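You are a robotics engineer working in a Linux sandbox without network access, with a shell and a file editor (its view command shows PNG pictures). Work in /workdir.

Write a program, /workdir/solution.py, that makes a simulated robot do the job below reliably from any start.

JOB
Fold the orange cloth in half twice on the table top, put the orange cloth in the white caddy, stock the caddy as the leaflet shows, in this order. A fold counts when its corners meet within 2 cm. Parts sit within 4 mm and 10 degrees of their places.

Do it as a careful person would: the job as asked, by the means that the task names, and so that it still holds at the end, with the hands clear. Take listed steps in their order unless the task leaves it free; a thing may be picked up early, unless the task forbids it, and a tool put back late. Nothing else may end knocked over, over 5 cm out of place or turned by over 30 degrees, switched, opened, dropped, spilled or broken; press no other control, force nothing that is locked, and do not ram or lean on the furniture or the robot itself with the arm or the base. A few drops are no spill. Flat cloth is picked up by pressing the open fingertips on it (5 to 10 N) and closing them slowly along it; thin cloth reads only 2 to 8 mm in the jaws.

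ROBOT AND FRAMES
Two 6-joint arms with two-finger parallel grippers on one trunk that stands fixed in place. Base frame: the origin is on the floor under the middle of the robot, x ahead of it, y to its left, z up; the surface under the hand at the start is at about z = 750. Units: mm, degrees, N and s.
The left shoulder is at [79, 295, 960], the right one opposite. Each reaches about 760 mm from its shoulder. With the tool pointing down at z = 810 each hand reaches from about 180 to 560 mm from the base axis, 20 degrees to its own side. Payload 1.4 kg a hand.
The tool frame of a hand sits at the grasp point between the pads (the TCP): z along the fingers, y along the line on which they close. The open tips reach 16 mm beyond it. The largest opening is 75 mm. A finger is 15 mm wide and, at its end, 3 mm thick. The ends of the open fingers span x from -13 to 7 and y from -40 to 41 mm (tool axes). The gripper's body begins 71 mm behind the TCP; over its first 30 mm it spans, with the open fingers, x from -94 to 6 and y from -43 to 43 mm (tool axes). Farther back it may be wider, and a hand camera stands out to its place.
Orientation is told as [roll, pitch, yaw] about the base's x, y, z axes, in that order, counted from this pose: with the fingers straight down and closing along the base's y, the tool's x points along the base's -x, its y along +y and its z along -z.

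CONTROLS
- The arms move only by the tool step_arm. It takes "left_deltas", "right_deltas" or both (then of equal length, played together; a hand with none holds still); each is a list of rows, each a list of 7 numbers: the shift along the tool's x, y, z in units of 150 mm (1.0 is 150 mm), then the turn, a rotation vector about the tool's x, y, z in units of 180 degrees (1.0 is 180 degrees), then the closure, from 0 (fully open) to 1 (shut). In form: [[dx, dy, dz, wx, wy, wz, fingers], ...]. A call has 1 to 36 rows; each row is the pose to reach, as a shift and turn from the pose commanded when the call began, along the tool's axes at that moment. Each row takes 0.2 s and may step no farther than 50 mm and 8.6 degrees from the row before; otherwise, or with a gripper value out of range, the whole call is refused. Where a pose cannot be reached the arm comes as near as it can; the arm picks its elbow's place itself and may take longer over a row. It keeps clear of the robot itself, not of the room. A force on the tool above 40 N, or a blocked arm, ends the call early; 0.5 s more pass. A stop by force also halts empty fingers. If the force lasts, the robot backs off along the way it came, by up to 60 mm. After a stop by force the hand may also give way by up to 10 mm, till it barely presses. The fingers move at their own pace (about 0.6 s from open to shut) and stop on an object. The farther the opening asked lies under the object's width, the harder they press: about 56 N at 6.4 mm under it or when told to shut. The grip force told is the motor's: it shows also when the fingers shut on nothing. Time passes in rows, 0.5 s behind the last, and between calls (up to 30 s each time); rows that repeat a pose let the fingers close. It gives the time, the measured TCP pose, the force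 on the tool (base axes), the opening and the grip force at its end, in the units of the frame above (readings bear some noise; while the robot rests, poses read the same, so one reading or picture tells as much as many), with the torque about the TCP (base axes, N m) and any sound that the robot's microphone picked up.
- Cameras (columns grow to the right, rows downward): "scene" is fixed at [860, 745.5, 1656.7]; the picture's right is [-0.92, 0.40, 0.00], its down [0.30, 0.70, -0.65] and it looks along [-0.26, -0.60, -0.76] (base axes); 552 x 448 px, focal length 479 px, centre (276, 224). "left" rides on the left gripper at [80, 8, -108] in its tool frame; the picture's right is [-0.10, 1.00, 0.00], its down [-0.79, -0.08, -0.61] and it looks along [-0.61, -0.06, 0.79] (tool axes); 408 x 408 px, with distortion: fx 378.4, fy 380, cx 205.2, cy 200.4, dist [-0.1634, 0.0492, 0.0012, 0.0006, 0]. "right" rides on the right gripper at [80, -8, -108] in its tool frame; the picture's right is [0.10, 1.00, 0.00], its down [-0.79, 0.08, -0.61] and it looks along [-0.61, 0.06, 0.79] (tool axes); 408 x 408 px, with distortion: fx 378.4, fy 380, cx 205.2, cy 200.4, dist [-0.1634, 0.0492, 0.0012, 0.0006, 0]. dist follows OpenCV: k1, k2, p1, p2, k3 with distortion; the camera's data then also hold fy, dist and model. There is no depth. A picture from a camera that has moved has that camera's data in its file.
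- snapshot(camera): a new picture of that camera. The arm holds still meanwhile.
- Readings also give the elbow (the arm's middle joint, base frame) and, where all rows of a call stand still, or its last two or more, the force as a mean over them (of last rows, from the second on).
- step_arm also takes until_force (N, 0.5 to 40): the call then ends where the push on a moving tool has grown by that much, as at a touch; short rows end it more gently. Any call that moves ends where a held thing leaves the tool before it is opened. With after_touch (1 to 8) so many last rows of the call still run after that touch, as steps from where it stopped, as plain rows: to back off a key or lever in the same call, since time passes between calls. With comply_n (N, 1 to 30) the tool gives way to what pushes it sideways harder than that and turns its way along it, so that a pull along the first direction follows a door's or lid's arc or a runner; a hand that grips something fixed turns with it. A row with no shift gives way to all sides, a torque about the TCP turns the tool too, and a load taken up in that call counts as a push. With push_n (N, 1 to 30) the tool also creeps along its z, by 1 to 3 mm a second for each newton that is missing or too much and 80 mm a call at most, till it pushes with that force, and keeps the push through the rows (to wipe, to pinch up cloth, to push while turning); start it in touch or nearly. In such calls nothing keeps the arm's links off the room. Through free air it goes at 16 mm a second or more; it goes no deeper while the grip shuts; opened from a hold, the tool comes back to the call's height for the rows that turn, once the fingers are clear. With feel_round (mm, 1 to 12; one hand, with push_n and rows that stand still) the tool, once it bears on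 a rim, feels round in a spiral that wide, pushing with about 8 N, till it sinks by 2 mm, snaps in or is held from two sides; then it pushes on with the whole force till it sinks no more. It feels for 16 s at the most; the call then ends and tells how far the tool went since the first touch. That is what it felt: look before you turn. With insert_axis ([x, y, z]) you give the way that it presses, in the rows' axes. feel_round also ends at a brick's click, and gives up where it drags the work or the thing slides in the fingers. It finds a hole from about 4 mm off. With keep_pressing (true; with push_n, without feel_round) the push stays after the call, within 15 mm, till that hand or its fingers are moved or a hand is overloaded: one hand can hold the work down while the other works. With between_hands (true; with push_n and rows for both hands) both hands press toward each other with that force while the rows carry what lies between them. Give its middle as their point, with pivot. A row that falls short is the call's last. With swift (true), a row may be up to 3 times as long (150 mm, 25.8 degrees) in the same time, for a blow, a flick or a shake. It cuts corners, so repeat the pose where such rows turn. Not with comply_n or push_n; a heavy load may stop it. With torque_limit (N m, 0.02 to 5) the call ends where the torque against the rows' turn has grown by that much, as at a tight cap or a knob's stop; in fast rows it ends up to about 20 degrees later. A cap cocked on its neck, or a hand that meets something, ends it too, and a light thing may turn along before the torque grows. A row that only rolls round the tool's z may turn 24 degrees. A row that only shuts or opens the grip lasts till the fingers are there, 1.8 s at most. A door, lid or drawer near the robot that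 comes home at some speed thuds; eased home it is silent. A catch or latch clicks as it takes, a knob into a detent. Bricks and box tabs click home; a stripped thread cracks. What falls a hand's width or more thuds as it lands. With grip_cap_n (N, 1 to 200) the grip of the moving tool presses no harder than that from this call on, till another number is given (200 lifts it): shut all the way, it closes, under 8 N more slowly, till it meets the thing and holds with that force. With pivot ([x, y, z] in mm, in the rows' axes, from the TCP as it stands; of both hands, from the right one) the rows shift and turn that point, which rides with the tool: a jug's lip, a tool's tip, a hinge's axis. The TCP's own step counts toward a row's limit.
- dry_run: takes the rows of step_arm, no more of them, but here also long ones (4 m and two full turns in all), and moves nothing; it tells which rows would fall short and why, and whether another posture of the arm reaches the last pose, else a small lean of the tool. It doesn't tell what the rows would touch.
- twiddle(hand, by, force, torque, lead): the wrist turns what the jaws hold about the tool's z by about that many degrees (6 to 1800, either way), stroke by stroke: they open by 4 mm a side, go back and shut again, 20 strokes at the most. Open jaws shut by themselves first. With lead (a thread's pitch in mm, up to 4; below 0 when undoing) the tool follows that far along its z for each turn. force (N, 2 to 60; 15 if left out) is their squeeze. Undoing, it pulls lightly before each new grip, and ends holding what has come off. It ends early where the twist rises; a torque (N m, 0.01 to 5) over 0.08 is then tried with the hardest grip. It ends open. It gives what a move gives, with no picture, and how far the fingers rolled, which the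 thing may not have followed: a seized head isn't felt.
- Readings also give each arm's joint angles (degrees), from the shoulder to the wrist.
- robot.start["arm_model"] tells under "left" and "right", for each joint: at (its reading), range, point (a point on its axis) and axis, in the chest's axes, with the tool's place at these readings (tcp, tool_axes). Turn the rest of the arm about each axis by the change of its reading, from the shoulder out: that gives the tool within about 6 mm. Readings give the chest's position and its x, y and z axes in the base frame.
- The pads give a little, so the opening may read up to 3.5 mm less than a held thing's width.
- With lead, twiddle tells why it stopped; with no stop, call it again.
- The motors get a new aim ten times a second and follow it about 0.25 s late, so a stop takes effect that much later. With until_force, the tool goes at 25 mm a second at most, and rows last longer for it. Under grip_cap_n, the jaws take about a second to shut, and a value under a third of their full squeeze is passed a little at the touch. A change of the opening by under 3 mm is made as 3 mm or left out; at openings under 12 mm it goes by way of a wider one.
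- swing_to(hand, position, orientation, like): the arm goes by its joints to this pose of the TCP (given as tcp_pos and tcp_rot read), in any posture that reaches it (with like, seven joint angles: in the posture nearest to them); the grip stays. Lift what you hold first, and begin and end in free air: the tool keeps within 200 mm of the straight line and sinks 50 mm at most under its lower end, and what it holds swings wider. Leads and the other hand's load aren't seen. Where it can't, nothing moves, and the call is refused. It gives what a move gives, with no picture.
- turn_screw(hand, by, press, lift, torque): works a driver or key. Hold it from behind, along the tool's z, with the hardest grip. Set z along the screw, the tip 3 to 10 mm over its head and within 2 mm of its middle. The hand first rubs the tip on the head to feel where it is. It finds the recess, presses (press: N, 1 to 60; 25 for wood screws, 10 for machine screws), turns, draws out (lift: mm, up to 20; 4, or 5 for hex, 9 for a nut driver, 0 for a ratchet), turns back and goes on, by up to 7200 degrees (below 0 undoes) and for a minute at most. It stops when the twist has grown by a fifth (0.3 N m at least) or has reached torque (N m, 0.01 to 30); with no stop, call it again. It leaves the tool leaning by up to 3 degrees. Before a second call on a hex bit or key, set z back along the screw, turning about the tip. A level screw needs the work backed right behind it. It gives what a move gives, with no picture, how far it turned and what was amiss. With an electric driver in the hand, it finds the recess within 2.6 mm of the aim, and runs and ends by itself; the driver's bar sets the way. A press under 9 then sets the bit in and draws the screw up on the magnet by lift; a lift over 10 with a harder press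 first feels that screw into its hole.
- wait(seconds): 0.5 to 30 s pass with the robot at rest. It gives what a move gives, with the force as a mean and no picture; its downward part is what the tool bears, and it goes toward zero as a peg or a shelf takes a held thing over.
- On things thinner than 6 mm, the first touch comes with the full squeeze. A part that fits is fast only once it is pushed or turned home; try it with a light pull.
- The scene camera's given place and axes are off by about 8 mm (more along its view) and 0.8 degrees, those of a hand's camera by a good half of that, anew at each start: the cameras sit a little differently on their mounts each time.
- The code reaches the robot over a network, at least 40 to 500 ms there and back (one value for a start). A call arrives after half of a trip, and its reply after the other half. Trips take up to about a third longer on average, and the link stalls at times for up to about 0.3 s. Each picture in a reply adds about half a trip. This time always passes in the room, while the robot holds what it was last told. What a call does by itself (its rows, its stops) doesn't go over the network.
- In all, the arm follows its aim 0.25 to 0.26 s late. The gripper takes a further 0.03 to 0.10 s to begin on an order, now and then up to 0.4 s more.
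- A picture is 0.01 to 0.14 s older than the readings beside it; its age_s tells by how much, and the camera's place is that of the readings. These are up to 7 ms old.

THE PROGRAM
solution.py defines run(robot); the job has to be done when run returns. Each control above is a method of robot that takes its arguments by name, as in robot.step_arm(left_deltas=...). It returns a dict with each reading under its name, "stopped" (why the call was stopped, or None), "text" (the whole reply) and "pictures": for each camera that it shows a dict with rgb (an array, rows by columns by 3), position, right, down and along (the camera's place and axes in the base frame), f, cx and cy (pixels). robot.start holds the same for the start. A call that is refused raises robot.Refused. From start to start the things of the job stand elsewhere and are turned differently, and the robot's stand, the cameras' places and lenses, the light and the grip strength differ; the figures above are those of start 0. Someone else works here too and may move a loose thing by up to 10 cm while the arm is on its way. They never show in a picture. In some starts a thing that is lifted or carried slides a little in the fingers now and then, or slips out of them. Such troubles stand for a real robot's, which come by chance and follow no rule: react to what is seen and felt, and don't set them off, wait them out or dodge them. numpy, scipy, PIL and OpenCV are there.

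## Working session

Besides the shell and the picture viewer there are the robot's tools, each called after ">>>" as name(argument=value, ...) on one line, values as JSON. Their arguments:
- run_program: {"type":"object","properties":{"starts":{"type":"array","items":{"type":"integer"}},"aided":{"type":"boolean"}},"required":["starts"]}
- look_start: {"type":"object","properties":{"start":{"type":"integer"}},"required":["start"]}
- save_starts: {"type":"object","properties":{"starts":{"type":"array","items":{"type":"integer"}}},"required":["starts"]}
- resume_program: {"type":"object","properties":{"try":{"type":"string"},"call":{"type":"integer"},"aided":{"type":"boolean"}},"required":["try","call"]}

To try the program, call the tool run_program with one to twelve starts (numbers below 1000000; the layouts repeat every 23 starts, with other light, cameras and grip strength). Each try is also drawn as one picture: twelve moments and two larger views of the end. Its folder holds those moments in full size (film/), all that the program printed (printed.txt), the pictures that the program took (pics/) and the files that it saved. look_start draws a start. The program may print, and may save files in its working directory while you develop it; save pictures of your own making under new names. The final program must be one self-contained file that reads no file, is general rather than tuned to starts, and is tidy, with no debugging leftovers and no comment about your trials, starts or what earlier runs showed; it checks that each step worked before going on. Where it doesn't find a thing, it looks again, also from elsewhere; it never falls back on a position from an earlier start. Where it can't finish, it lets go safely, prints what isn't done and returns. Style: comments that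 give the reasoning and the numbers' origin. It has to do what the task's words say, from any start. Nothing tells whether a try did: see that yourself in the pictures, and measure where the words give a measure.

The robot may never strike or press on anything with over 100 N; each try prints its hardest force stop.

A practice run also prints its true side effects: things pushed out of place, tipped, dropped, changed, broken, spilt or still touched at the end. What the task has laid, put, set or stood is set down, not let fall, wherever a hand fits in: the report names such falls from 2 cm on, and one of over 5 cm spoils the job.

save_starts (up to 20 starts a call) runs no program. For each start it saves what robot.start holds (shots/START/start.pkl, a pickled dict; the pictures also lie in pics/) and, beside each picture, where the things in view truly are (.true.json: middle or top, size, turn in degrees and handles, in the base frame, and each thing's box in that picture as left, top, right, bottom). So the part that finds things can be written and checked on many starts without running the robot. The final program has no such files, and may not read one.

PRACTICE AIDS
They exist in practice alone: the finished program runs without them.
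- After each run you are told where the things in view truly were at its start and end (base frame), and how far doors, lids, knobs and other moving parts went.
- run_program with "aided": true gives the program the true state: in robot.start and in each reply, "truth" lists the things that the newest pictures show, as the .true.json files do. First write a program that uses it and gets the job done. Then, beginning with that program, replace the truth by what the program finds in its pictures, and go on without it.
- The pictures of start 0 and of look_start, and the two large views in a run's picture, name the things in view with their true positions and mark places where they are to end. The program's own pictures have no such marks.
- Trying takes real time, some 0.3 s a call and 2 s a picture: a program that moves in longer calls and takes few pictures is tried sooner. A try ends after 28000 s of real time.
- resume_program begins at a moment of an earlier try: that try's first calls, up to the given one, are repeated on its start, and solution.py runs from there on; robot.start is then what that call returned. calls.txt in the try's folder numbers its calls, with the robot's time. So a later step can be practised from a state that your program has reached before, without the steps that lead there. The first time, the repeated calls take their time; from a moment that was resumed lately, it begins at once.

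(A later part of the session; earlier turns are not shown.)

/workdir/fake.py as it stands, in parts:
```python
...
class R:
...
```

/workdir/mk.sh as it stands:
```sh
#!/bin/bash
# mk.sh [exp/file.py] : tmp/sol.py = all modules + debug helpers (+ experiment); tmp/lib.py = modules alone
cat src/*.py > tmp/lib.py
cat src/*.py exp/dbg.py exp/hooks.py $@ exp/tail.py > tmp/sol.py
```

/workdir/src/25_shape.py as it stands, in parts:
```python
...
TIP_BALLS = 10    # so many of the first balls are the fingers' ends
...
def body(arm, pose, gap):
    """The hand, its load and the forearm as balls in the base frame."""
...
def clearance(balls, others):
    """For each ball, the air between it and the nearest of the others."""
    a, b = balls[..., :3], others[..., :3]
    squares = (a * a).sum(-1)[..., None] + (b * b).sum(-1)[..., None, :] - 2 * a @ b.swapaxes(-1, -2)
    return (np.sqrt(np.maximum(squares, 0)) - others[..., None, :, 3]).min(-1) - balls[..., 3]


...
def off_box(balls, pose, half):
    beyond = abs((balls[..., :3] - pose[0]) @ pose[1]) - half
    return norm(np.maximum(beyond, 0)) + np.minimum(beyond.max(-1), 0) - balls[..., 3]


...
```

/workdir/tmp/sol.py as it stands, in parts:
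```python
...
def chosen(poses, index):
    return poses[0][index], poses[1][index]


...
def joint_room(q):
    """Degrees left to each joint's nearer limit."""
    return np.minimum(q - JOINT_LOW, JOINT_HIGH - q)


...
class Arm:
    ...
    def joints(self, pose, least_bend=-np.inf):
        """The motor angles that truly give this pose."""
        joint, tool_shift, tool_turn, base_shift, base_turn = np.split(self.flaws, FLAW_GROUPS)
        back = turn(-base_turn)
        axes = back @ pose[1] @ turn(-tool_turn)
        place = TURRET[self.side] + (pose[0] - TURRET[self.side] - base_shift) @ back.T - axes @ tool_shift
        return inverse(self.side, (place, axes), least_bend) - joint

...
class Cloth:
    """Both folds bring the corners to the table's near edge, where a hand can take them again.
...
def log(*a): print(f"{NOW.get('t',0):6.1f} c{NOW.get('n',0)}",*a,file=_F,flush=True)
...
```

```bash
cd /workdir; cat fake.py; cat exp/fakes.py; cat exp/hooks.py; cat exp/f1.py; cat exp/tail.py
```

```text
# kinematic stand-in for the robot, to catch plain bugs before a run
import pickle,sys,json,os,time,numpy as np
os.makedirs('/workdir/tmp/fk',exist_ok=True); os.chdir('/workdir/tmp/fk')
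G={}; exec(compile(open('/workdir/tmp/sol.py').read(),'/workdir/tmp/sol.py','exec'),G)
class R:
    class Refused(Exception): pass
    def __init__(s,n):
        s.start=pickle.load(open(f'/workdir/shots/{n}/start.pkl','rb')); s.start['truth']=json.load(open(f'/workdir/shots/{n}/pics/000_scene.true.json'))['things']
        s.c={h:(np.array(s.start[h+'_tcp_pos']),G['from_rpy'](s.start[h+'_tcp_rot'])) for h in('left','right')}; s.t=0; s.gap={h:75. for h in s.c}
        s.m={h:G['stated_mount'](s,h) for h in s.c}
    def rep(s):
        r=dict(s.start); r['stopped']=None; r['text']=''; r['time_s']=round(s.t,1); r['pictures']=dict(r['pictures'])
        for h,(p,A) in s.c.items():
            r[h+'_tcp_pos']=p.tolist(); r[h+'_tcp_rot']=G['to_rpy'](A).tolist(); c=G['compose']((p,A),s.m[h]); r[h+'_finger_gap']=max(s.gap[h],3)
            r['pictures'][h]=dict(r['pictures'][h],position=c[0],right=c[1][:,0],down=c[1][:,1],along=c[1][:,2])
        return r
    def step_arm(s,**k):
        for h in s.c:
            if h+'_deltas' in k:
                d=np.array(k[h+'_deltas']); assert len(d)<=36; p,A=s.c[h]; s.c[h]=(p+A@d[-1,:3]*150,A@G['turn'](d[-1,3:6]*180)); s.gap[h]=75*(1-d[-1,6]); assert 0<=d[:,6].min()<=d[:,6].max()<=1
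        s.t+=len(d)*.2+.7; return s.rep()
    def swing_to(s,hand,position,orientation): s.c[hand]=(np.array(position),G['from_rpy'](orientation)); s.t+=2.5; return s.rep()
    def snapshot(s,camera): s.t+=.3; return s.rep()
    def wait(s,seconds): s.t+=seconds; return s.rep()
G["Survey"].see_caddy=lambda s,*a:True
G["Survey"].see_edge=lambda s,*a:True
G['true_mount']=lambda v,m:m
if os.path.exists('/workdir/exp/fakes.py'): exec(open('/workdir/exp/fakes.py').read(),G)
for n in sys.argv[1:]: r=R(int(n)); t=time.process_time(); G['START']=int(n); G['run'](r); print(n,'time',round(r.t),'cpu',round(time.process_time()-t,1))
import json,glob
def _truth():
    T=[]
    for f in glob.glob(f'/workdir/shots/{START}/pics/*.true.json'): T+=json.load(open(f))['things']
    return T
def _begin(s):
    for side,arm in s.arms.items(): arm.swing(PARKED[side])
    c=find(_truth(),'white caddy','top') or find(json.load(open('/workdir/shots/20/pics/000_scene.true.json'))['things'],'white caddy','top')
    s.guess(s.CADDY,np.r_[c['top'][:2],c['yaw']],np.eye(3)); s.room.frame=s.caddy
    s.guess(s.EDGE,np.r_[carried(s.caddy,-170*Y)[:2],c['yaw']],np.eye(3)); return []
Survey.begin=_begin
_TN=dict(zip(OUTLINES,('sealed blue spray','small refill bottle','small water bottle','orange funnel','neck brush')))
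def _rec(s,part,views):
    t=find(_truth(),_TN[part.name])
    if t is None: return s.room.at(*{'spray':(560,110),'refill bottle':(500,60),'water bottle':(500,130),'funnel':(500,210),'brush':(563,205)}[part.name],6),np.eye(3)
    c=vec(*t['centre'])
    if t['tilt']<30: return at_height(c,756),np.eye(3)
    d=s.room.frame[1][:,0]*np.sign(s.room.local(c)[0]-500); return at_height(c,750+part.radius)-d*part.length/2,along(d)
Kit.recognise=lambda *a:(_rec(*a),True)
Kit.level_spots=lambda s:s.room.at(*grid((520,550,640,670),(60,100,140,180),(3,)).T)
Part.fit=lambda s,v,pose,*a:((pose[0]-(5*Z if len(a)>2 and a[0][0]==3 else 0),pose[1]),.6)
sight_caddy=lambda *a:None
_g=grip
def grip(o,**k):
    r=_g(o,**k)
    for a,rows in o.items():
        if rows[-1]==0:
            P=[p for p in NOW['K'].parts if p.pose is not None and clearance(np.r_[a.pose[0],0][None],p.balls())[0]<6]
            if P: a.gap=2*P[0].radius-1.5
    return r
_ki=Kit.__init__
def _kinit(s,*a): NOW['K']=s; _ki(s,*a)
Kit.__init__=_kinit
Stocking.sight_seat=lambda s,p,*a:s.seat(p)
def _meas(s,depth=60):
    g=NOW.pop('goal',None)
    if g is not None: s.corners=g
    elif s.layers==1: s.corners=vec((160,10),(403,45))
    S=s.survey; S.look(min(s.kit.arms,key=lambda a:norm(s.room.at(*s.corners.mean(0))-TURRET[a.side])),s.room.at(*s.corners.T),340)
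Cloth.measure=_meas
_dr=Cloth.drag
def _drag(s,a,b):
    _dr(s,a,b); import inspect; NOW['goal']=inspect.currentframe().f_back.f_locals['goals']
Cloth.drag=_drag
cloth_corner=lambda *a:None
Cloth.has_moved=lambda *a:False
_ci=Cloth.__init__
def _cinit(s,*a): NOW['C']=s; _ci(s,*a)
Cloth.__init__=_cinit
_g2=grip
def grip(o,**k):
    r=_g2(o,**k)
    for a,rows in o.items():
        if rows[-1]==0 and loc(fingertips(a))[1]<8 and 'C' in NOW: a.gap=NOW['C'].top*.5
    return r
TN=dict(zip(OUTLINES,('sealed blue spray','small refill bottle','small water bottle','orange funnel','neck brush')))
def P(part): return None if part.pose is None else (loc(part.pose[0]),part.pose[1][:,2].round(2))
def hook(cls,name,show):
    f=getattr(cls,name)
    def g(s,*a,**k):
        t=time.process_time(); r=f(s,*a,**k); log('##',name,*show(s,r,*a),f'{time.process_time()-t:.1f}s'); return r
    setattr(cls,name,g)
def tl(l): return round(np.degrees(np.arctan2(-l[1][2,0],-l[1][2,2])))
hook(Kit,'check',lambda s,r,p,v,pose,*a:(p.name,round(r[1],2),loc(r[0][0]),r[0][0]-pose[0],p.level))
hook(Kit,'plan',lambda s,r,p,*a:(p.name,r and (r[0].side,tl(r[1]),r[1][0].round(),loc(r[2][0]))))
hook(Kit,'in_hand',lambda s,r,v,*a:(r,s.hold[0],round(heading(s.hold[1][::-2,2]),1),loc(s.held[0])))
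hook(Stocking,'sight_seat',lambda s,r,p,*a:(None if r is None else (r-s.seat(p),loc(r)),))
hook(Stocking,'sits',lambda s,r,p,v,*a:(p.name,r))
hook(Stocking,'wall_grip',lambda s,r,*a:(r[0].side,r[1][0],tl(r[1])))
hook(Stocking,'locate',lambda s,r,*a:(s.spot(),))
def true_frame():
    if 'F' not in NOW:
        c=next((c for c in (find(t,'white caddy','top') for t in [NOW['robot'].start.get('truth')]+[e['truth'] for e in LOG]) if c),None)
        if c is None: return NOW['S'].room.frame
        f=flat_pose(vec(*c['top'][:2],c['yaw'])); NOW['F']=carried(f,-170*Y),f[1]
    return NOW['F']
def TC(truth=None):
    c=find(truth or NOW['truth'],'orange cloth')
    if c is None: return None
    F=true_frame(); C=(vec(*c['own_corners'])-F[0])@F[1]
    if 'idx' not in NOW: NOW['idx']=[int((C[:,:2]@d).argmax()) for d in((-1,-1),(1,-1),(1,1),(-1,1))]
    return C[NOW['idx']]
def TS():
    if not NOW['robot'].start.get('truth'): return ''
    C=TC(); return '' if C is None else 'T '+' '.join(','.join(str(round(x)) for x in c) for c in C)
def state(tag,arm=None):
    if not NOW['robot'].start.get('truth'): return
    if arm: NOW['S'].picture(arm)
    else: scene()
    log('STATE',tag,len(LOG)-1,TS())
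def gaps(n):
    C=TC(); return None if C is None else [round(norm((C[i]-C[j])[:2])) for i,j in((0,3),(1,2),(0,1),(2,3),(0,2),(1,3))[:n]]
hook(Cloth,'measure',lambda s,r,*a:(s.corners.ravel(),TS()))
hook(Cloth,'rim_below',lambda s,r,*a:(len(r[0]),TS()))
hook(Cloth,'has_moved',lambda s,r,*a:(r,))
hook(Cloth,'rolling',lambda s,r,*a:(round(r[0],1),r[1],r[2].side,r[3],r[4]))
hook(Cloth,'seek',lambda s,r,*a:(r,))
hook(Cloth,'lay',lambda s,r,*a:(a[1],))
hook(Cloth,'choose',lambda s,r,*a:(round(r[0],1),))
hook(Cloth,'drag',lambda s,r,*a:(a[0].ravel(),a[1].ravel()))
_cc=cloth_corner
def cloth_corner(*a):
    r=_cc(*a); log('corner',a[1:],r); return r
_scoop=Cloth.scoop
def scoop(s,takes):
    r=_scoop(s,takes); log('## scoop',r,[(a.side[0],t[0],t[1],a.gap,s.tip(a),s.hooks.get(a)) for a,t in takes.items()]); print('s',*[a.gap for a in takes],end=' ')
    state('scooped',next(iter(takes)))
    return r
Cloth.scoop=scoop
_lg=Cloth.let_go
def let_go(s,jaws):
    state('laid '+str([(s.tip(a),s.hooks[a],jaws[a]) for a in jaws]).replace('array',''),next(iter(jaws)))
    _lg(s,jaws); state('free',next(iter(jaws)))
Cloth.let_go=let_go
_con=Room.contrive
def contrive(s,w,*a):
    r=_con(s,w,*a); d={a.side[0]:(loc(w[a][0]).round(),turn_of(w[a][1].T@r[a][1]).round(),round(float(s.strain(a,r[a],4,('left','right'))),1)) for a in w}
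    d={k:v for k,v in d.items() if abs(v[1]).max()>4 or v[2]>1}
    if d: log('  contrive',str(d).replace('array',''))
    return r
Room.contrive=contrive
def attempt(K,part,f):
    for k in range(4):
        try: return f(part)
        except Cramped as e: log('CRAMPED',e); print('[cramped]',end=' '); K.make_room(part)
        except Trouble as e: log('TROUBLE',traceback.format_exc()); print(f'[{e}]',end=' '); K.after_trouble()
    raise Trouble('gave up')
def run(robot):
    S=Survey(robot); S.begin(); K=Kit(S); K.begin(); log('## parts',*[P(p) for p in K.parts]); print('found',round(NOW['t']),end=' ')
    for p in sorted(K.parts,key=lambda p:loc(p.pose[0])[0]):
        if not p.upright and not p.slim and loc(p.pose[0])[0]<500: attempt(K,p,K.stand_up); print('up',round(NOW['t']),end=' ')
    C=Cloth(K); S.room.berth=8; C.first_fold(); C.measure(140); print('F1',gaps(2),round(NOW['t']),end=' ')
    C.second_fold(); C.measure(140); print('F2',gaps(6),round(NOW['t']),end=' ')
    C.put_in(); S.look(C.hands[LEFT],S.caddy_corners(),300); log('STATE in',TS()); print('in',gaps(6),round(NOW['t']))


_run=run
def run(robot):
    try: _run(Spy(robot))
    except Exception as e:
        log(traceback.format_exc()); print('CRASH',repr(e)[:200])
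    finally: save()
```

```bash
cd /workdir; cat > tmp/diag.py <<'EOF'
_ch=Cloth.choose
def choose(s,options):
    r=_ch(s,options)
    if r[0]>8:
        for arm,(cost,*stages) in options.items():
            n=r[1][arm]; out=[]
            for k,(poses,gap) in enumerate(stages):
                P_=chosen(poses,n); B=body(arm,P_,gap); R=s.room
                jr=joint_room(arm.joints(P_))
                src={}
                for name in list(R.boxes)+list(R.things):
                    but=[x for x in list(R.boxes)+list(R.things) if x!=name]
                    if name in R.boxes:
                        g=np.min([off_box(B,*o) for o in R.boxes[name]],0)
                        if name=='table': g=g+4; g[...,:TIP_BALLS]=100
                    else: g=clearance(B,R.things[name])-R.berth if len(R.things[name]) else np.full(B.shape[:-1],99.)
                    if g.min()<8: src[name]=(round(float(g.min())),np.unravel_index(g.argmin(),g.shape),B.shape[-2])
                out.append((k,'jr',jr.min(0).round().tolist(),src))
            log('   diag',arm.side,round(r[0],1),round(float(cost[n]),1),str(out).replace('np.int64',''))
    return r
Cloth.choose=choose
EOF
./mk.sh tmp/diag.py exp/f1.py; for k in 1 18 21; do python fake.py $k; grep -E "diag|## rolling|contrive" tmp/fk/log.txt | cut -c1-420; done
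```

```text
found 14 s 3.0 3.0 F1 [243, 246] 109 s 6.0 F2 [243, 246, 249, 216, 339, 335] 168 s 12.0 in [243, 246, 249, 216, 339, 335] 214
1 time 214 cpu 4.4
 108.6 c66    diag left 11.3 1.5 [(0, 'jr', [131.0, 70.0, 66.0, 71.0, 46.0, 75.0], {}), (1, 'jr', [110.0, 82.0, 20.0, 7.0, 52.0, 61.0], {}), (2, 'jr', [86.0, 91.0, 19.0, 51.0, 72.0, 34.0], {'water bottle': (-1, ((2), (23)), 67)})]
 108.6 c66    diag right 138840.4 1.4 [(0, 'jr', [82.0, 4.0, -68.0, -12.0, 56.0, 114.0], {'water bottle': (-25, ((2), (66)), 67)}), (1, 'jr', [73.0, -15.0, -64.0, -149.0, 11.0, -6.0], {'beam': (-60, ((3), (66)), 67), 'table': (-6, ((3), (66)), 67), 'water bottle': (8, ((5), (66)), 67)}), (2, 'jr', [68.0, 7.0, -42.0, -54.0, 50.0, -43.0], {'beam': (-76, ((1), (66)), 67)})]
 108.6 c66 ## rolling 11.3 -1 left [45. 10.  1.] [ 40. -10.  -1.] 0.3s
 108.6 c66    diag left 27.6 0.0 [(0, 'jr', [86.0, 83.0, 19.0, 34.0, 72.0, 34.0], {'beam': (-3, ((1), (51)), 67), 'water bottle': (1, ((2), (32)), 67)}), (1, 'jr', [99.0, 76.0, 16.0, 13.0, 37.0, 44.0], {}), (2, 'jr', [125.0, 63.0, 53.0, 46.0, 25.0, 62.0], {})]
 108.6 c66    diag right 146285.0 2.0 [(0, 'jr', [71.0, 31.0, -11.0, -29.0, 53.0, -25.0], {}), (1, 'jr', [72.0, -15.0, -76.0, -132.0, 1.0, -28.0], {'beam': (-48, ((0), (66)), 67)}), (2, 'jr', [81.0, -9.0, -94.0, -32.0, 57.0, 107.0], {})]
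 108.6 c66 ## rolling 27.6 1 left [ 45. -10.  -1.] [70. 10.  1.] 0.3s
 130.2 c78    diag left 42.1 1.5 [(0, 'jr', [131.0, 70.0, 66.0, 71.0, 46.0, 75.0], {}), (1, 'jr', [110.0, 83.0, 19.0, 6.0, 50.0, 61.0], {}), (2, 'jr', [82.0, 89.0, 22.0, 53.0, 63.0, 37.0], {'beam': (5, ((1), (50)), 67), 'water bottle': (-8, ((2), (23)), 67)})]
 130.2 c78    diag right 135534.3 1.4 [(0, 'jr', [82.0, 4.0, -68.0, -12.0, 56.0, 114.0], {'water bottle': (-25, ((2), (66)), 67)}), (1, 'jr', [72.0, -15.0, -65.0, -149.0, 10.0, -6.0], {'beam': (-62, ((3), (66)), 67), 'table': (0, ((3), (66)), 67)}), (2, 'jr', [67.0, 12.0, -32.0, -46.0, 46.0, -44.0], {'beam': (-50, ((1), (66)), 67)})]
 130.2 c78 ## rolling 42.1 -1 left [45. 10.  1.] [ 40.  -16.5  -1. ] 0.3s
 149.2 c86   contrive {'l': (([362.,  46.,  62.]), ([ -0., -10.,   1.]), 0.0)}
 153.4 c88   contrive {'l': (([362.,  50.,  67.]), ([-4., -7.,  7.]), 0.0)}
 155.4 c90   contrive {'l': (([347.,  38.,  67.]), ([ 0., -7., -0.]), 0.0)}
 157.2 c92   contrive {'l': (([370.,  32.,  39.]), ([-20.,  -4.,   9.]), 0.0)}
 182.6 c108    diag right 9424.9 3.5 [(0, 'jr', [71.0, 71.0, 58.0, 56.0, 45.0, 100.0], {'beam': (2, ((1), (52)), 67), 'table': (6, ((2), (58)), 67), 'water bottle': (5, ((2), (39)), 67)}), (1, 'jr', [90.0, 8.0, -43.0, 57.0, 56.0, 80.0], {'caddy': (4, ((2), (20)), 67), 'spray': (2, ((0), (66)), 67), 'refill bottle': (-17, ((0), (66)), 67), 'water bottle': (-60, ((2), (66)), 67)})]
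 198.4 c116   contrive {'l': (([ 16., 195., 138.]), ([ 6., -0., -0.]), 0.0)}
found 13 s 3.0 3.0 F1 [243, 246] 110 s 6.0 F2 [243, 246, 248, 215, 338, 334] 175 s 12.0 in [243, 246, 248, 215, 338, 334] 220
18 time 220 cpu 4.1
  54.9 c27   contrive {'r': (([366., -12.,  45.]), ([-5.,  0., -1.]), 0.0)}
 109.8 c66    diag left 53.4 2.0 [(0, 'jr', [136.0, 74.0, 53.0, 79.0, 48.0, 69.0], {}), (1, 'jr', [102.0, 85.0, 17.0, 3.0, 54.0, 62.0], {}), (2, 'jr', [76.0, 92.0, 32.0, 74.0, 69.0, 41.0], {'beam': (-11, ((1), (53)), 67)})]
 109.8 c66    diag right 89781.2 1.9 [(0, 'jr', [80.0, 16.0, -44.0, -1.0, 55.0, 113.0], {}), (1, 'jr', [71.0, -7.0, -50.0, -131.0, 9.0, -15.0], {'beam': (-73, ((3), (66)), 67), 'table': (5, ((3), (66)), 67)}), (2, 'jr', [68.0, 25.0, -13.0, -34.0, 56.0, -42.0], {'beam': (-5, ((1), (53)), 67)})]
 109.8 c66 ## rolling 53.4 -1 left [45. 10.  1.] [ 30. -10.  -1.] 0.3s
 109.8 c66    diag left 23.7 1.4 [(0, 'jr', [78.0, 87.0, 36.0, 75.0, 70.0, 43.0], {'beam': (4, ((1), (53)), 67), 'refill bottle': (-6, ((2), (30)), 67)}), (1, 'jr', [90.0, 82.0, 18.0, 5.0, 43.0, 47.0], {}), (2, 'jr', [131.0, 72.0, 45.0, 54.0, 36.0, 64.0], {})]
 109.8 c66    diag right 89756.7 2.5 [(0, 'jr', [65.0, 37.0, 21.0, -20.0, 49.0, -13.0], {'beam': (-24, ((1), (51)), 67)}), (1, 'jr', [68.0, -2.0, -44.0, -119.0, 3.0, -23.0], {'beam': (-81, ((1), (66)), 67)}), (2, 'jr', [79.0, 4.0, -67.0, -19.0, 57.0, 106.0], {})]
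 109.8 c66 ## rolling 23.7 1 left [ 30. -10.  -1.] [60. 10.  1.] 0.3s
 134.8 c78    diag left 87.7 1.4 [(0, 'jr', [75.0, 87.0, 38.0, 76.0, 69.0, 45.0], {'beam': (-7, ((1), (53)), 67), 'refill bottle': (-5, ((2), (32)), 67)}), (1, 'jr', [86.0, 82.0, 14.0, 2.0, 45.0, 49.0], {}), (2, 'jr', [131.0, 71.0, 48.0, 49.0, 31.0, 68.0], {})]
 134.8 c78    diag right 93044.1 2.5 [(0, 'jr', [64.0, 42.0, 30.0, -16.0, 49.0, -12.0], {'beam': (-32, ((1), (51)), 67)}), (1, 'jr', [66.0, 0.0, -40.0, -113.0, 1.0, -26.0], {'beam': (-91, ((1), (66)), 67)}), (2, 'jr', [79.0, -0.0, -76.0, -31.0, 58.0, 102.0], {})]
 134.8 c78 ## rolling 87.7 1 left [ 30. -10.  -1.] [60.  16.5  1. ] 0.3s
 146.7 c85   contrive {'l': (([241.,  34.,  99.]), ([ 6.,  2., 11.]), 0.0)}
 190.0 c108    diag right 6264.0 3.5 [(0, 'jr', [76.0, 57.0, 58.0, 72.0, 48.0, 97.0], {'table': (6, ((2), (58)), 67)}), (1, 'jr', [90.0, 12.0, -34.0, 61.0, 56.0, 80.0], {'caddy': (4, ((2), (20)), 67), 'refill bottle': (-46, ((1), (66)), 67), 'water bottle': (-3, ((1), (66)), 67)})]
found 14 s 3.0 3.0 F1 [242, 245] 128 s 6.0 F2 [242, 245, 248, 216, 338, 334] 203 s 12.0 in [242, 245, 248, 216, 338, 334] 245
21 time 245 cpu 5.1
  49.2 c18    diag left 51.7 0.2 [(0, 'jr', [83.0, 88.0, 22.0, 71.0, 59.0, 76.0], {}), (1, 'jr', [79.0, 80.0, 31.0, 56.0, 65.0, 56.0], {})]
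  49.2 c18    diag right 51.7 1.5 [(0, 'jr', [68.0, 61.0, 62.0, 76.0, 78.0, 83.0], {'water bottle': (-6, ((2), (58)), 67)}), (1, 'jr', [64.0, 50.0, 12.0, 58.0, 77.0, 75.0], {'water bottle': (-17, ((5), (58)), 67)})]
  76.8 c30   contrive {'l': (([166.,  54.,  68.]), ([ 5., -0.,  0.]), 0.0), 'r': (([367.,  52.,  68.]), ([-15.,   1.,  -6.]), 0.0)}
  79.9 c33   contrive {'r': (([367.,  28.,  56.]), ([-20.,   2., -17.]), 2.0)}
  88.8 c40   contrive {'r': (([367.,  52.,  68.]), ([-15.,   1.,  -5.]), 0.0)}
  92.1 c43   contrive {'r': (([367.,  28.,  56.]), ([-20.,   1., -16.]), 3.0)}
  97.3 c49   contrive {'r': (([366., 178., 180.]), ([ 5., -0., -0.]), 0.0)}
 101.6 c50   contrive {'l': (([166.,  54.,  68.]), ([5., 0., 0.]), 0.0), 'r': (([367.,  52.,  68.]), ([-15.,   1.,  -6.]), 0.0)}
 104.9 c53   contrive {'r': (([367.,  28.,  56.]), ([-20.,   2., -17.]), 2.4)}
 110.1 c59   contrive {'l': (([166.,  51.,  51.]), ([-9., -0., -0.]), 0.0), 'r': (([367.,  50.,  54.]), ([-20.,   2.,  -4.]), 1.6)}
 110.1 c59   contrive {'l': (([166.,  20.,  28.]), ([-19.,  -0.,  -0.]), 0.0), 'r': (([367.,  18.,  28.]), ([-36.,  -2.,  -6.]), 44.7)}
 110.1 c59   contrive {'l': (([166.,  17.,  12.]), ([-19.,  -0.,  -0.]), 0.0), 'r': (([367.,  15.,  12.]), ([-36.,  -2.,  -7.]), 79.1)}
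 128.0 c66    diag left 507.0 2.4 [(0, 'jr', [77.0, 72.0, 56.0, 41.0, 41.0, 105.0], {'beam': (-3, ((1), (58)), 67)}), (1, 'jr', [82.0, 59.0, 0.0, 63.0, 41.0, 80.0], {'beam': (-28, ((2), (58)), 67), 'turrets': (-10, ((3), (61)), 67)}), (2, 'jr', [88.0, 87.0, 34.0, 58.0, 47.0, 75.0], {'water bottle': (-25, ((2), (31)), 67)})]
 128.0 c66    diag right 142788.4 0.1 [(0, 'jr', [58.0, -26.0, -123.0, -35.0, 51.0, 98.0], {'beam': (-99, ((0), (66)), 67), 'turrets': (-45, ((0), (66)), 67)}), (1, 'jr', [58.0, -4.0, -72.0, -11.0, 3.0, 82.0], {'beam': (-117, ((5), (66)), 67), 'turrets': (-51, ((2), (60)), 67)}), (2, 'jr', [54.0, 17.0, -30.0, -9.0, 18.0, -58.0], {'beam': (-79, ((1), (59)), 67), 'turrets': (-64, ((1), (60)), 67)})]
 128.0 c66 ## rolling 507.0 -1 left [40. 30.  1.] [ 30. -30.  -1.] 0.3s
 128.0 c66    diag left 421.9 1.0 [(0, 'jr', [85.0, 71.0, 42.0, 48.0, 32.0, 105.0], {'beam': (-17, ((1), (58)), 67), 'table': (2, ((2), (41)), 67), 'water bottle': (-33, ((2), (30)), 67)}), (1, 'jr', [88.0, 60.0, 7.0, 78.0, 29.0, 92.0], {'beam': (-10, ((3), (58)), 67), 'water bottle': (-2, ((0), (31)), 67)}), (2, 'jr', [70.0, 54.0, 71.0, 20.0, 20.0, 75.0], {'beam': (2, ((1), (58)), 67), 'table': (-4, ((0), (30)), 67)
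 128.0 c66    diag right 166977.0 2.5 [(0, 'jr', [57.0, 23.0, -15.0, -4.0, 33.0, -61.0], {'beam': (-49, ((1), (50)), 67), 'turrets': (-45, ((0), (59)), 67)}), (1, 'jr', [56.0, -15.0, -80.0, -100.0, 7.0, -55.0], {'beam': (-99, ((2), (66)), 67), 'turrets': (-59, ((1), (52)), 67)}), (2, 'jr', [59.0, -26.0, -138.0, -45.0, 61.0, 97.0], {'beam': (-90, ((1), (66)), 67), 'turrets': (-16, ((1), (66)), 67)})]
 128.0 c66 ## rolling 421.9 1 left [ 45. -40.  -1.] [70. 40.  1.] 0.3s
 162.0 c78    diag left 505.7 1.5 [(0, 'jr', [83.0, 70.0, 46.0, 44.0, 33.0, 109.0], {'beam': (-17, ((1), (58)), 67), 'table': (2, ((2), (41)), 67), 'water bottle': (-27, ((2), (32)), 67)}), (1, 'jr', [89.0, 56.0, 5.0, 82.0, 35.0, 101.0], {'beam': (-13, ((3), (58)), 67), 'turrets': (-1, ((1), (58)), 67), 'water bottle': (0, ((0), (30)), 67)}), (2, 'jr', [74.0, 55.0, 68.0, 21.0, 27.0, 85.0], {'beam': (3, ((1), (58)), 6
 162.0 c78    diag right 174537.7 2.5 [(0, 'jr', [57.0, 33.0, 4.0, 6.0, 33.0, -60.0], {'beam': (-49, ((1), (50)), 67), 'turrets': (-44, ((0), (59)), 67)}), (1, 'jr', [55.0, -11.0, -71.0, -96.0, 8.0, -52.0], {'beam': (-109, ((2), (66)), 67), 'turrets': (-67, ((1), (60)), 67)}), (2, 'jr', [59.0, -30.0, -147.0, -56.0, 59.0, 100.0], {'beam': (-87, ((1), (66)), 67), 'table': (2, ((2), (66)), 67), 'turrets': (2, ((1), (66)
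 162.0 c78 ## rolling 505.7 1 left [ 45. -40.  -1.] [60.  46.5  1. ] 0.3s
 173.9 c85   contrive {'l': (([373.,   2.,  38.]), ([ 1., -3., 14.]), 0.0)}
 173.9 c85   contrive {'l': (([351.,   3.,  66.]), ([11.,  1.,  2.]), 0.0)}
 173.9 c85   contrive {'l': (([318.,  10.,  87.]), ([15.,  3.,  4.]), 0.0)}
 173.9 c85   contrive {'l': (([280.,  22.,  99.]), ([1., 9., 0.]), 0.0)}
 173.9 c85   contrive {'l': (([241.,  34.,  99.]), ([-14.,   3.,  -3.]), 0.0)}
 191.7 c93   contrive {'l': (([172.,   8.,  20.]), ([-14.,  -1.,   2.]), 0.0)}
 204.5 c101    diag right 10575.7 1.4 [(0, 'jr', [73.0, 13.0, -47.0, 16.0, 86.0, 15.0], {'beam': (-19, ((2), (66)), 67)})]
 218.3 c109    diag right 62037.2 3.2 [(0, 'jr', [66.0, 26.0, 17.0, 66.0, 71.0, -7.0], {'beam': (-30, ((1), (58)), 67), 'table': (-13, ((2), (31)), 67)}), (1, 'jr', [72.0, -29.0, -116.0, 25.0, 80.0, -14.0], {'table': (-90, ((0), (66)), 67), 'caddy': (-15, ((1), (43)), 67)})]
```

```bash
cd /workdir; cat src/65_kit.py; for k in 1 18 21; do python fake.py $k; grep -E "## parts|## plan" tmp/fk/log.txt | sed 's/array//g' | cut -c1-520; done
```

```text
# ------------------------------------------------------------------ handling the parts

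SEEN = 0.27    # a part that is there shows 0.35 to 0.9 of its edges, a wrong guess under 0.25
# Tool axes: the place on the pads where a part's axis is to lie. A lying part is taken nearer to the
# fingertips, which then stay off the table.
PAD, PAD_END = vec(-3, 0, 0), vec(0, 0, 8)
# Heights at which a part is gripped: on its straight flank, with the fingertips just above a hole's rim.
GRIP_HEIGHTS = {"spray": 58, "refill bottle": 57, "water bottle": 57, "funnel": 62, "brush": 62}
SEARCHED = 285    # mm from the table's edge: the strip in which the things of the job stand
NO_LOAD = np.zeros((0, 4))


class Cramped(Trouble):
    """No hand has the room to take a part."""


def backed(pose, distance):
    return pose[0] - distance * pose[1][..., 2], pose[1]


def stands(pose):
    return pose[1][2, 2] > 0.9


class Kit:
    """Finds the five parts, and carries them."""

    def __init__(self, survey):
        self.survey, self.room, self.arms = survey, survey.room, list(survey.arms.values())
        self.parts = [Part(name) for name in OUTLINES]
        self.views, self.seated = [], []
        self.level = np.zeros((0, 3))    # places where a bottle can stand
        self.arm = self.part = self.hold = None    # who carries what, and its pose in the hand

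    def note(self, part, pose):
        part.pose = pose
        self.room.things.pop(part.name, None)
        if pose is not None:
            self.room.things[part.name] = part.balls()

    def others(self, part):
        return [other for other in self.parts if other is not part and other.pose is not None]

    def balls(self):
        return np.vstack([NO_LOAD, *[part.balls() for part in self.others(None)]])

    def check(self, part, view, pose, slack=10):
        """The pose near a guess at which a part rests, and the share of its edges that the picture shows."""
        pose = part.resting(pose[0], pose[1][:, 2])
        spread = (slack, slack, 3, 0.5, 0.5) if stands(pose) else (slack, 3, slack, 0.8, 12)
        pose, share = part.fit(view, pose, spread, self.others(part), (HOLE_DEPTH + 1) * (stands(pose) and part.slim))
        if share > SEEN:
            self.see_level(part, view, pose)
        # One picture tells the distance poorly: the part is where the sight meets its resting height.
        rest, sight = part.resting(pose[0], pose[1][:, 2]), unit(carried(pose, part.length / 2 * Z) - view.pose[0])
        return shifted(rest, at_height(sight, 0) * (rest[0] - pose[0])[2] / sight[2] * (sight[2] < -0.4)), share

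    def see_level(self, part, view, pose):
        """Notes whether a part rests on the brown table, on the cloth or on the grey board."""
        if stands(pose):
            points = pose[0] + (part.radii[0] + 5) * toward(np.arange(0, 360, 15))
        else:
            points = carried(pose, grid(vec(-1, 1) * (part.radius + 4), [0], np.linspace(0, 60, 12)))
        points[:, 2] = TABLE_Z + BOARD / 2
        seen = view.shows(view.project(points)) & (view.pose[0][2] > TABLE_Z + 0.4 * norm(points - view.pose[0]))
        for one, place in [(part, pose), *[(other, other.pose) for other in self.others(part)]]:
            seen &= ~one.covers(points, view.pose[0], place)
        if seen.sum() > 3:
            brown = pick(cv2.GaussianBlur(warmth(view), (0, 0), 1.0), view.project(points[seen]))
            part.level = np.median(np.select([brown < 0.6, brown < 4.2], [BOARD, 0], 3.5))

    def recognise(self, part, views):
        """A part's likeliest pose in the pictures, or None, and whether two of them agree on it."""
        places = self.room.at(*grid(np.arange(-250, TABLE_END, 4), np.arange(-8, SEARCHED + 10, 4)).T)
        places = places[np.any([view.shows(view.project(places + 40 * Z)) for view in views], 0)]
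        best = (SEEN + 0.05, None, False)
        for lying in (False, True):
            part.level = BOARD / 2
            guess = part.search(views, places, lying)
            fits = sorted((self.check(part, view, guess, 5) for view in views), key=lambda fit: -fit[1])[:2]
            shares = [share for _, share in fits if share >= 0] or [0]
            if np.mean(shares) > best[0] and self.room.local(carried(fits[0][0], part.length / 2 * Z))[1] < SEARCHED + 10:
                agreed = len(shares) == 2 and shares[1] > 0.7 * SEEN
                best = np.mean(shares), blend(fits[0][0], fits[1][0], 0.5 * agreed), agreed
                if best[0] > 0.6:
                    break
        return best[1:]

    def find(self, parts, x=520):
        """Looks along the table, first around x, until these parts are found."""
        for part in parts:
            self.note(part, None)
        # An unknown part may stand anywhere.
        self.room.boxes["unknown"] = [box(self.room.frame, (-600, TABLE_END), (0, 900), (0, 125))]
        areas = [self.room.at(*grid((middle - 125, middle + 125), (10, 250), (40,)).T) for middle in
                 np.minimum(x + vec(0, 0, 0, -150, -150, 100, 100, -350, -350, -550, -550), TABLE_END - 110)]
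        self.views, hinted = [], None
        while areas and len(self.views) < 16 and any(part.pose is None for part in parts):
            # What one picture alone has shown is looked at next, but not twice running.
            hinted = None if hinted is None else carried(hinted, grid((-40, 40), (-40, 40), (0, 100)))
            area = areas.pop(0) if hinted is None else hinted
            for arm in sorted(self.arms, key=lambda arm: norm(area.mean(0) - TURRET[arm.side])):
                pose = self.survey.vantage(arm, area, 380 if hinted is None else 320, self.views[-2:])
                if pose is not None:
                    self.room.travel(arm, pose, ("unknown",) * bool(fingertips(arm)[2] < TABLE_Z + 125), FULL_GAP)
                    self.views.append(self.survey.picture(arm))
                    break
            followed, hinted = hinted is not None, None
            for part in parts:
                if part.pose is None and len(self.views) >= 2:
                    pose, agreed = self.recognise(part, self.views[-4:])
                    self.note(part, pose if agreed else None)
                    hinted = hinted if agreed or followed or pose is None else pose
        del self.room.boxes["unknown"]
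        if any(part.pose is None for part in parts):
            raise Trouble("not found: " + ", ".join(part.name for part in parts if part.pose is None))
        self.level = np.unique(np.vstack([self.level, self.level_spots()]).round(), axis=0)

    def begin(self):
        # Behind the strip stand other things: low ones first, then sprayers and a carton, and on the
        # left the leaflet.
        frame, brush = self.room.frame, self.parts[-1]
        self.room.boxes["behind"] = [box(frame, (190, TABLE_END), (SEARCHED, 900), (0, 75)),
                                     box(frame, (190, TABLE_END), (400, 900), (0, 135)),
                                     box(frame, (-600, 190), (370, 900), (0, 300))]
        self.find(self.parts)
        if brush.upright:    # it stands near the right end of a block, which may be turned by 15 degrees
            self.room.boxes["holder"] = [box((at_height(brush.pose[0], TABLE_Z), frame[1]), (-96, 30), (-35, 35), (0, 38))]

    def ratings(self, arm, poses, gap, part, back):
        """How ill each of many poses suits the hand, together with the ways up from it and `back` to where
        it looks with open fingers; inf where it cannot be."""
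        costs = np.full(len(poses[0]), np.inf)
        rooms = joint_room(arm.joints(poses))
        tried = np.flatnonzero(rooms.min(1) > 3)
        poses, but = chosen(poses, tried), (part.name, self.room.other(arm).side)
        misfits = np.hstack([self.room.misfits(arm, pose, width, but) for pose, width in
                             ((poses, gap), (shifted(poses, 50 * Z), gap), (backed(poses, back), min(gap + 20, FULL_GAP)))])
        cramped = (np.maximum(25 - rooms[tried], 0) ** 2).sum(1) / 400
        tips = body(arm, poses, gap)[:, :TIP_BALLS]
        fits = (misfits.max(1, initial=0) < 2) & ((tips[..., 2] - tips[..., 3]).min(1, initial=np.inf) > TABLE_Z + 3)
        costs[tried] = np.where(fits, (misfits ** 2).sum(1) / 3 + cramped, np.inf)
        return costs

    def opening(self, part):
        return 2 * part.radius + 18

    def reach_in(self, part, height):
        """How far the hand goes forward from where it looks to where it grips."""
        return part.length - height + 32 if part.upright else 65

    def plan(self, part, goals, heights):
        """The arm, the grip (as a pose of the hand in the part's frame) and the one of the goals that best
        let the part be taken and set down; or None."""
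        # Tilts count from the part's length. The camera sees a held part and its hole best when the
        # hand leans a little; a part that stays lying is best taken from above.
        if stands(goals[0]):
            tilts = np.arange(-65, 66, 13 if part.upright else 5)
            awkward = ((tilts - 15) / 40) ** 2
        else:
            tilts = np.r_[-130:-49:10, 50:131:10]
            awkward = ((abs(tilts) - 90) / 40) ** 2
        azimuths = np.arange(0, 360, 9)
        grips = grid(heights, tilts, azimuths)
        local = placed(grips[:, :1] * Z, tool(grips[:, 2], grips[:, 1]), PAD if part.upright else PAD_END)
        best, way_in = (np.inf, None), self.reach_in(part, min(heights))
        for arm in self.arms:
            taking = self.ratings(arm, compose(part.pose, local), self.opening(part), part, way_in).reshape(-1, len(azimuths))
            useful = np.flatnonzero(np.repeat(np.isfinite(taking.min(1)), len(azimuths)))
            for rank, goal in enumerate(goals if len(useful) else ()):
                setting = np.full(len(grips), np.inf)
                setting[useful] = self.ratings(arm, compose(goal, chosen(local, useful)), self.opening(part) - 6, part, way_in)
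                setting = setting.reshape(taking.shape)
                costs = (taking + (setting.min(1, keepdims=True) if stands(goal) else setting)).ravel()
                costs += np.interp(grips[:, 1], tilts, awkward) + 0.3 * rank
                if costs.min() < best[0]:
                    best = costs.min(), (arm, chosen(local, costs.argmin()), goal)
        return best[1]

    def take(self, part, goals, heights):
        """Grips a part and lifts it. Returns the one of the goals that it is to go to."""
        for _ in range(6):
            plan = self.plan(part, goals, heights)
            if plan is None:
                raise Cramped(f"no hand can take the {part.name} and set it down")
            arm, local, goal = plan
            way_in, before = self.reach_in(part, local[0][2]), part.pose
            self.room.travel(arm, backed(compose(before, local), way_in), (), min(self.opening(part) + 20, FULL_GAP))
            pose, share = self.check(part, self.survey.picture(arm), before)
            if share < SEEN:
                self.find([part], self.room.local(before[0])[0])
                continue
            self.note(part, pose)
            if apart(before, pose)[0] > 15:
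                continue
            grasp = compose(pose, local)
            if not arm.move(backed(grasp, way_in - 10), backed(grasp, 18), speed=110, opening=self.opening(part)):
                arm.move(grasp, speed=50)
                arm.settle(grasp, 2.5, 1)
                grip({arm: [0] * 3}, grip_cap_n=45)
                if abs(arm.gap + 1.5 - 2 * part.radius) < 3:
                    # The pads have centred the part between them; its x axis is taken along theirs.
                    place, axes = relative(arm.pose, pose)
                    axis, start = unit(axes[:, 2] * vec(1, 0, 1)), arm.pose
                    if not arm.move(shifted(start, 12 * Z), shifted(start, 45 * Z), speed=60, free=False):
                        if part.upright and not part.slim:
                            self.level = np.vstack([self.level, pose[0]])
                        self.note(part, None)
                        self.arm, self.part = arm, part
                        self.holding((place * vec(1, 0, 1), np.c_[np.cross(Y, axis), Y, axis]))
                        return goal
                    arm.move(shifted(arm.pose, -6 * Z), speed=30, free=False)    # it slid out: let it stand again
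                grip({arm: [self.opening(part)] * 2})
            arm.move(backed(arm.pose, way_in), speed=100)
        raise Trouble(f"the {part.name} could not be gripped")

    def holding(self, hold):
        self.hold = hold
        self.arm.load = NO_LOAD if hold is None else self.part.balls(hold)
        if hold is None:
            self.arm = self.part = None

    @property
    def held(self):
        return compose(self.arm.pose, self.hold)

    def in_hand(self, view, felt=False):
        """Corrects the held part's pose by a picture. Returns whether the part was seen. Its depth in
        the grip is kept unless it has clearly slid; if that depth was `felt`, it is kept anyway."""
        part, arm = self.part, self.arm
        others = self.others(part)
        pose, height = self.held, norm(self.hold[0])
        if part.slim:
            pose, share = part.fit(view, part.swung(view, pose, height), (1, 1.5, 0.8, 1, 1), others)
        else:
            pose, share = part.fit(view, pose, (8, 1.5, 0.8, 1, 5), others)
        if not felt and part.radius > 10:
            slid, slid_share = part.fit(view, pose, (4, 1.5, 10, 1, 4), others)
            if slid_share > share and norm(slid[0] - pose[0]) > 8:
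                pose, share = slid, slid_share
        if 0 <= share < SEEN:
            guesses = [compose(arm.pose, compose((np.zeros(3), about(Y, tilt)), compose(self.hold, (-slide * Z, np.eye(3)))))
                       for slide, tilt in grid((0, 20, 40), (0, 15, -15))]
            other, other_share = max((part.fit(view, guess, (8, 1.5, 10, 1, 8), others) for guess in guesses),
                                     key=lambda fit: fit[1])
            if other_share > share + 0.15:
                pose, share = other, other_share
        if share > 0.6 * SEEN:
            self.holding(relative(arm.pose, part.swung(view, pose, height) if part.slim else pose))
        return share > 0.6 * SEEN

    def settings(self, foot):
        """The hand's poses all around that stand the held part on `foot`, and how ill each suits it."""
        arm = self.arm
        poses = compose((foot, about(Z, np.arange(0, 360, 3.0))), inverted(self.hold))
        arm.load = NO_LOAD
        but = (self.room.other(arm).side,)
        costs = sum(self.room.strain(arm, pose, self.opening(self.part) - 6, but)
                    for pose in (poses, backed(poses, 50), shifted(poses, 60 * Z))) / 3
        self.holding(self.hold)
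        # The camera is to see the foot past the other parts.
        eyes = compose(poses, self.survey.mounts[arm.side])[0][:, None]
        sights = (foot + HOLE_DEPTH * Z + unit(eyes - foot) * np.arange(20, 120, 10)[:, None]) @ np.eye(3, 4)
        costs += 0.7 * (clearance(sights, np.vstack([self.balls(), np.zeros(4)])).min(1) < 4)
        return poses, costs + (np.maximum(25 - joint_room(arm.joints(poses)), 0) ** 2).sum(1) / 400

    def setting(self, foot, like=None):
        """The hand's pose that stands the held part on `foot`, turned as it suits best or as in `like`."""
        if like is not None:
            return compose((foot, about(Z, heading(like[1] @ self.hold[1][:, 1]) - 90)), inverted(self.hold))
        poses, costs = self.settings(foot)
        if costs.min() > 60:
            raise Trouble(f"the hand cannot set the {self.part.name} down as it holds it")
        return chosen(poses, costs.argmin())

    def release(self):
        """Opens the fingers where the part rests, draws back and takes a picture of it."""
        arm, part = self.arm, self.part
        arm.relax()
        pose, height = self.held, norm(self.hold[0])
        grip({arm: [arm.gap + 6, self.opening(part) - 6]})
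        self.holding(None)
        self.note(part, part.resting(pose[0], pose[1][:, 2]))
        start = arm.pose
        arm.move(backed(start, 15), backed(start, 35), speed=70)
        back, wider = backed(start, self.reach_in(part, height)), min(self.opening(part) + 14, FULL_GAP)
        roomy = self.room.air(body(arm, blend(start, back, 0.8), wider), (part.name,)).min() > 8
        arm.move(back, speed=110, opening=wider if roomy else None)
        return self.survey.picture(arm)

    def level_spots(self):
        """Places well to the right of the cloth where the pictures show only board or only wood."""
        spots = self.room.at(*grid(np.arange(490, TABLE_END - 25, 10), np.arange(40, 250, 10), (2,)).T)
        disc = np.vstack([radius * toward(np.arange(0, 360, 20)) for radius in (9, 18, 27)])
        plain, grey = np.zeros((2, len(spots)))
        for view in self.views:
            view = view.without(self.balls())
            seen = view.project(spots[:, None] + disc)
            brown = pick(cv2.GaussianBlur(warmth(view), (0, 0), 1.5), seen)
            even = (np.ptp(brown, axis=1) < 1.3) & (brown.min(1) > -1.6) & (brown.max(1) < 4)
            plain += np.where(even, 1, -1) * view.shows(seen).all(1)
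            grey += (0.6 - brown.mean(1)) * (even & view.shows(seen).all(1))
        spots[:, 2] = TABLE_Z + BOARD * (grey > 0)
        return spots[plain > 0]

    def free_spots(self, part):
        """Up to five level places for a part, as poses, with the most room around them."""
        air = self.room.air(np.c_[self.level + 35 * Z, np.full(len(self.level), 18)], ("table", part.name))
        rating = np.minimum(air, 50) - abs(self.room.local(self.level)[:, 0] - 540) / 20
        spots = []
        for index in np.argsort(-rating):
            if air[index] > 8 and all(norm(self.level[index] - other) > 35 for other in spots):
                spots.append(self.level[index])
        if not spots:
            raise Trouble("there is no free place to stand a bottle")
        return [(spot, np.eye(3)) for spot in spots[:5]]

    def stand_up(self, part):
        """Takes a lying bottle aslant and stands it on a free place."""
        goals, heights = self.free_spots(part), GRIP_HEIGHTS[part.name] - vec(5, 17)
        if self.part is None:
            if part.pose is None:
                self.find([part])
            if part.upright:
                return
            if self.plan(part, goals, heights) is None:
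                self.lay_out(part, lambda: self.plan(part, self.free_spots(part), heights))
            goals = [self.take(part, self.free_spots(part), heights)]
        self.set_down(goals)

    def lay_out(self, part, suits):
        """Moves a lying part to where a hand can take it aslant, as `suits` tells for the place noted."""
        start, middle, by_foot = part.pose, part.length / 2 * Z, (14, 27, 40)
        for x, y in ((330, 130), (650, 170), (530, 90), self.room.local(carried(start, middle))[:2]):
            goals = []
            for angle in range(0, 360, 30):
                goal = placed(self.room.at(x, y, part.radius + 2), along(toward(angle)), middle)
                self.note(part, goal)
                if self.room.air(part.balls(), (part.name, "table")).min() > 5 and suits():
                    goals.append(goal)
            self.note(part, start)
            if goals and self.plan(part, goals, by_foot):
                break
        else:
            raise Cramped(f"no hand can take the lying {part.name}")
        goal = self.take(part, goals, by_foot)
        spin = about(Z, heading(goal[1][:, 2]) - heading(self.held[1][:, 2]))
        pose = placed(carried(goal, middle), spin @ self.arm.pose[1], carried(self.hold, middle))
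        self.room.travel(self.arm, shifted(pose, 35 * Z), speed=170)
        self.arm.move(shifted(pose, 10 * Z), shifted(pose, -5 * Z), speed=30, free=False)
        pose, share = self.check(part, self.release(), part.pose)
        self.note(part, pose)

    def make_room(self, part):
        """Sets the nearest standing bottle farther away from a part."""
        def distance(pose):
            return norm((pose[0] - part.pose[0])[:2])

        for other in sorted(self.others(part), key=lambda other: distance(other.pose)):
            if other.upright and not other.slim and other not in self.seated:
                goals = [goal for goal in self.free_spots(other) if distance(goal) > distance(other.pose) + 20]
                goals.sort(key=distance, reverse=True)
                if goals and self.plan(other, goals, (GRIP_HEIGHTS[other.name],)):
                    return self.set_down([self.take(other, goals, (GRIP_HEIGHTS[other.name],))])
        raise Trouble(f"no room can be made around the {part.name}")

    def set_down(self, goals):
        """Stands the held part on the one of these free places that suits the hand best."""
        arm, part = self.arm, self.part
        foot = min((goal[0] for goal in goals), key=lambda foot: self.settings(foot)[1].min())
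        pose, part.level = self.setting(foot), foot[2] - TABLE_Z
        self.room.travel(arm, shifted(pose, 40 * Z), speed=170)
        arm.move(shifted(pose, 25 * Z), speed=60)
        self.in_hand(self.survey.picture(arm))
        pose = self.setting(foot, pose)
        if arm.move(shifted(pose, 12 * Z), shifted(pose, -7 * Z), speed=25, free=False) and (arm.pose[0] - pose[0])[2] > 5:
            self.level = self.level[norm(self.level - foot) > 40]
            raise Trouble(f"the hand cannot come down there with the {part.name}")
        pose, share = self.check(part, self.release(), part.pose)
        self.note(part, pose if share > SEEN else None)
        if share < SEEN:
            raise Trouble(f"the {part.name} does not stand")

    def after_trouble(self):
        """Finds out whether a carried part is still in the hand, and empties a hand that has lost it."""
        self.room.boxes.pop("unknown", None)
        arm = self.arm
        if arm is not None and (arm.gap < 5 or not self.in_hand(self.survey.picture(arm))):
            self.holding(None)
        for arm in self.arms:
            if arm is not self.arm and arm.opening < arm.gap - 2:
                grip({arm: [min(arm.gap + 14, FULL_GAP)] * 2})
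                arm.move(backed(arm.pose, 40), speed=80)
found 14 s 3.0 3.0 F1 [243, 246] 109 s 6.0 F2 [243, 246, 249, 216, 339, 335] 168 s 12.0 in [243, 246, 249, 216, 339, 335] 214
1 time 214 cpu 4.5
  14.0 c6 ## parts (([560. ,  96.5,   6. ]), ([0., 0., 1.])) (([480.1, 125.5,   6. ]), ([0., 0., 1.])) (([447.6,  33.5,   6. ]), ([0., 0., 1.])) (([480.8, 218.1,   6. ]), ([0., 0., 1.])) (([547.3, 218.1,   6. ]), ([0., 0., 1.]))
found 13 s 3.0 3.0 F1 [243, 246] 110 s 6.0 F2 [243, 246, 248, 215, 338, 334] 175 s 12.0 in [243, 246, 248, 215, 338, 334] 220
18 time 220 cpu 4.5
  12.8 c6 ## parts (([557.9, 139.6,   6. ]), ([0., 0., 1.])) (([461.7,  57.6,   6. ]), ([0., 0., 1.])) (([524.7,  66.8,   6. ]), ([0., 0., 1.])) (([454.7, 251.3,   6. ]), ([0., 0., 1.])) (([573.5, 183.4,   6. ]), ([0., 0., 1.]))
found 14 s 3.0 3.0 F1 [242, 245] 128 s 6.0 F2 [242, 245, 248, 216, 338, 334] 203 s 12.0 in [242, 245, 248, 216, 338, 334] 245
21 time 245 cpu 5.4
  13.6 c6 ## parts (([574., 116.,   6.]), ([0., 0., 1.])) (([599.5,  56. ,  18. ]), ([ 0., -1.,  0.])) (([491.,  41.,   6.]), ([0., 0., 1.])) (([480., 116.,   6.]), ([0., 0., 1.])) (([559., 187.,   6.]), ([0., 0., 1.]))
```

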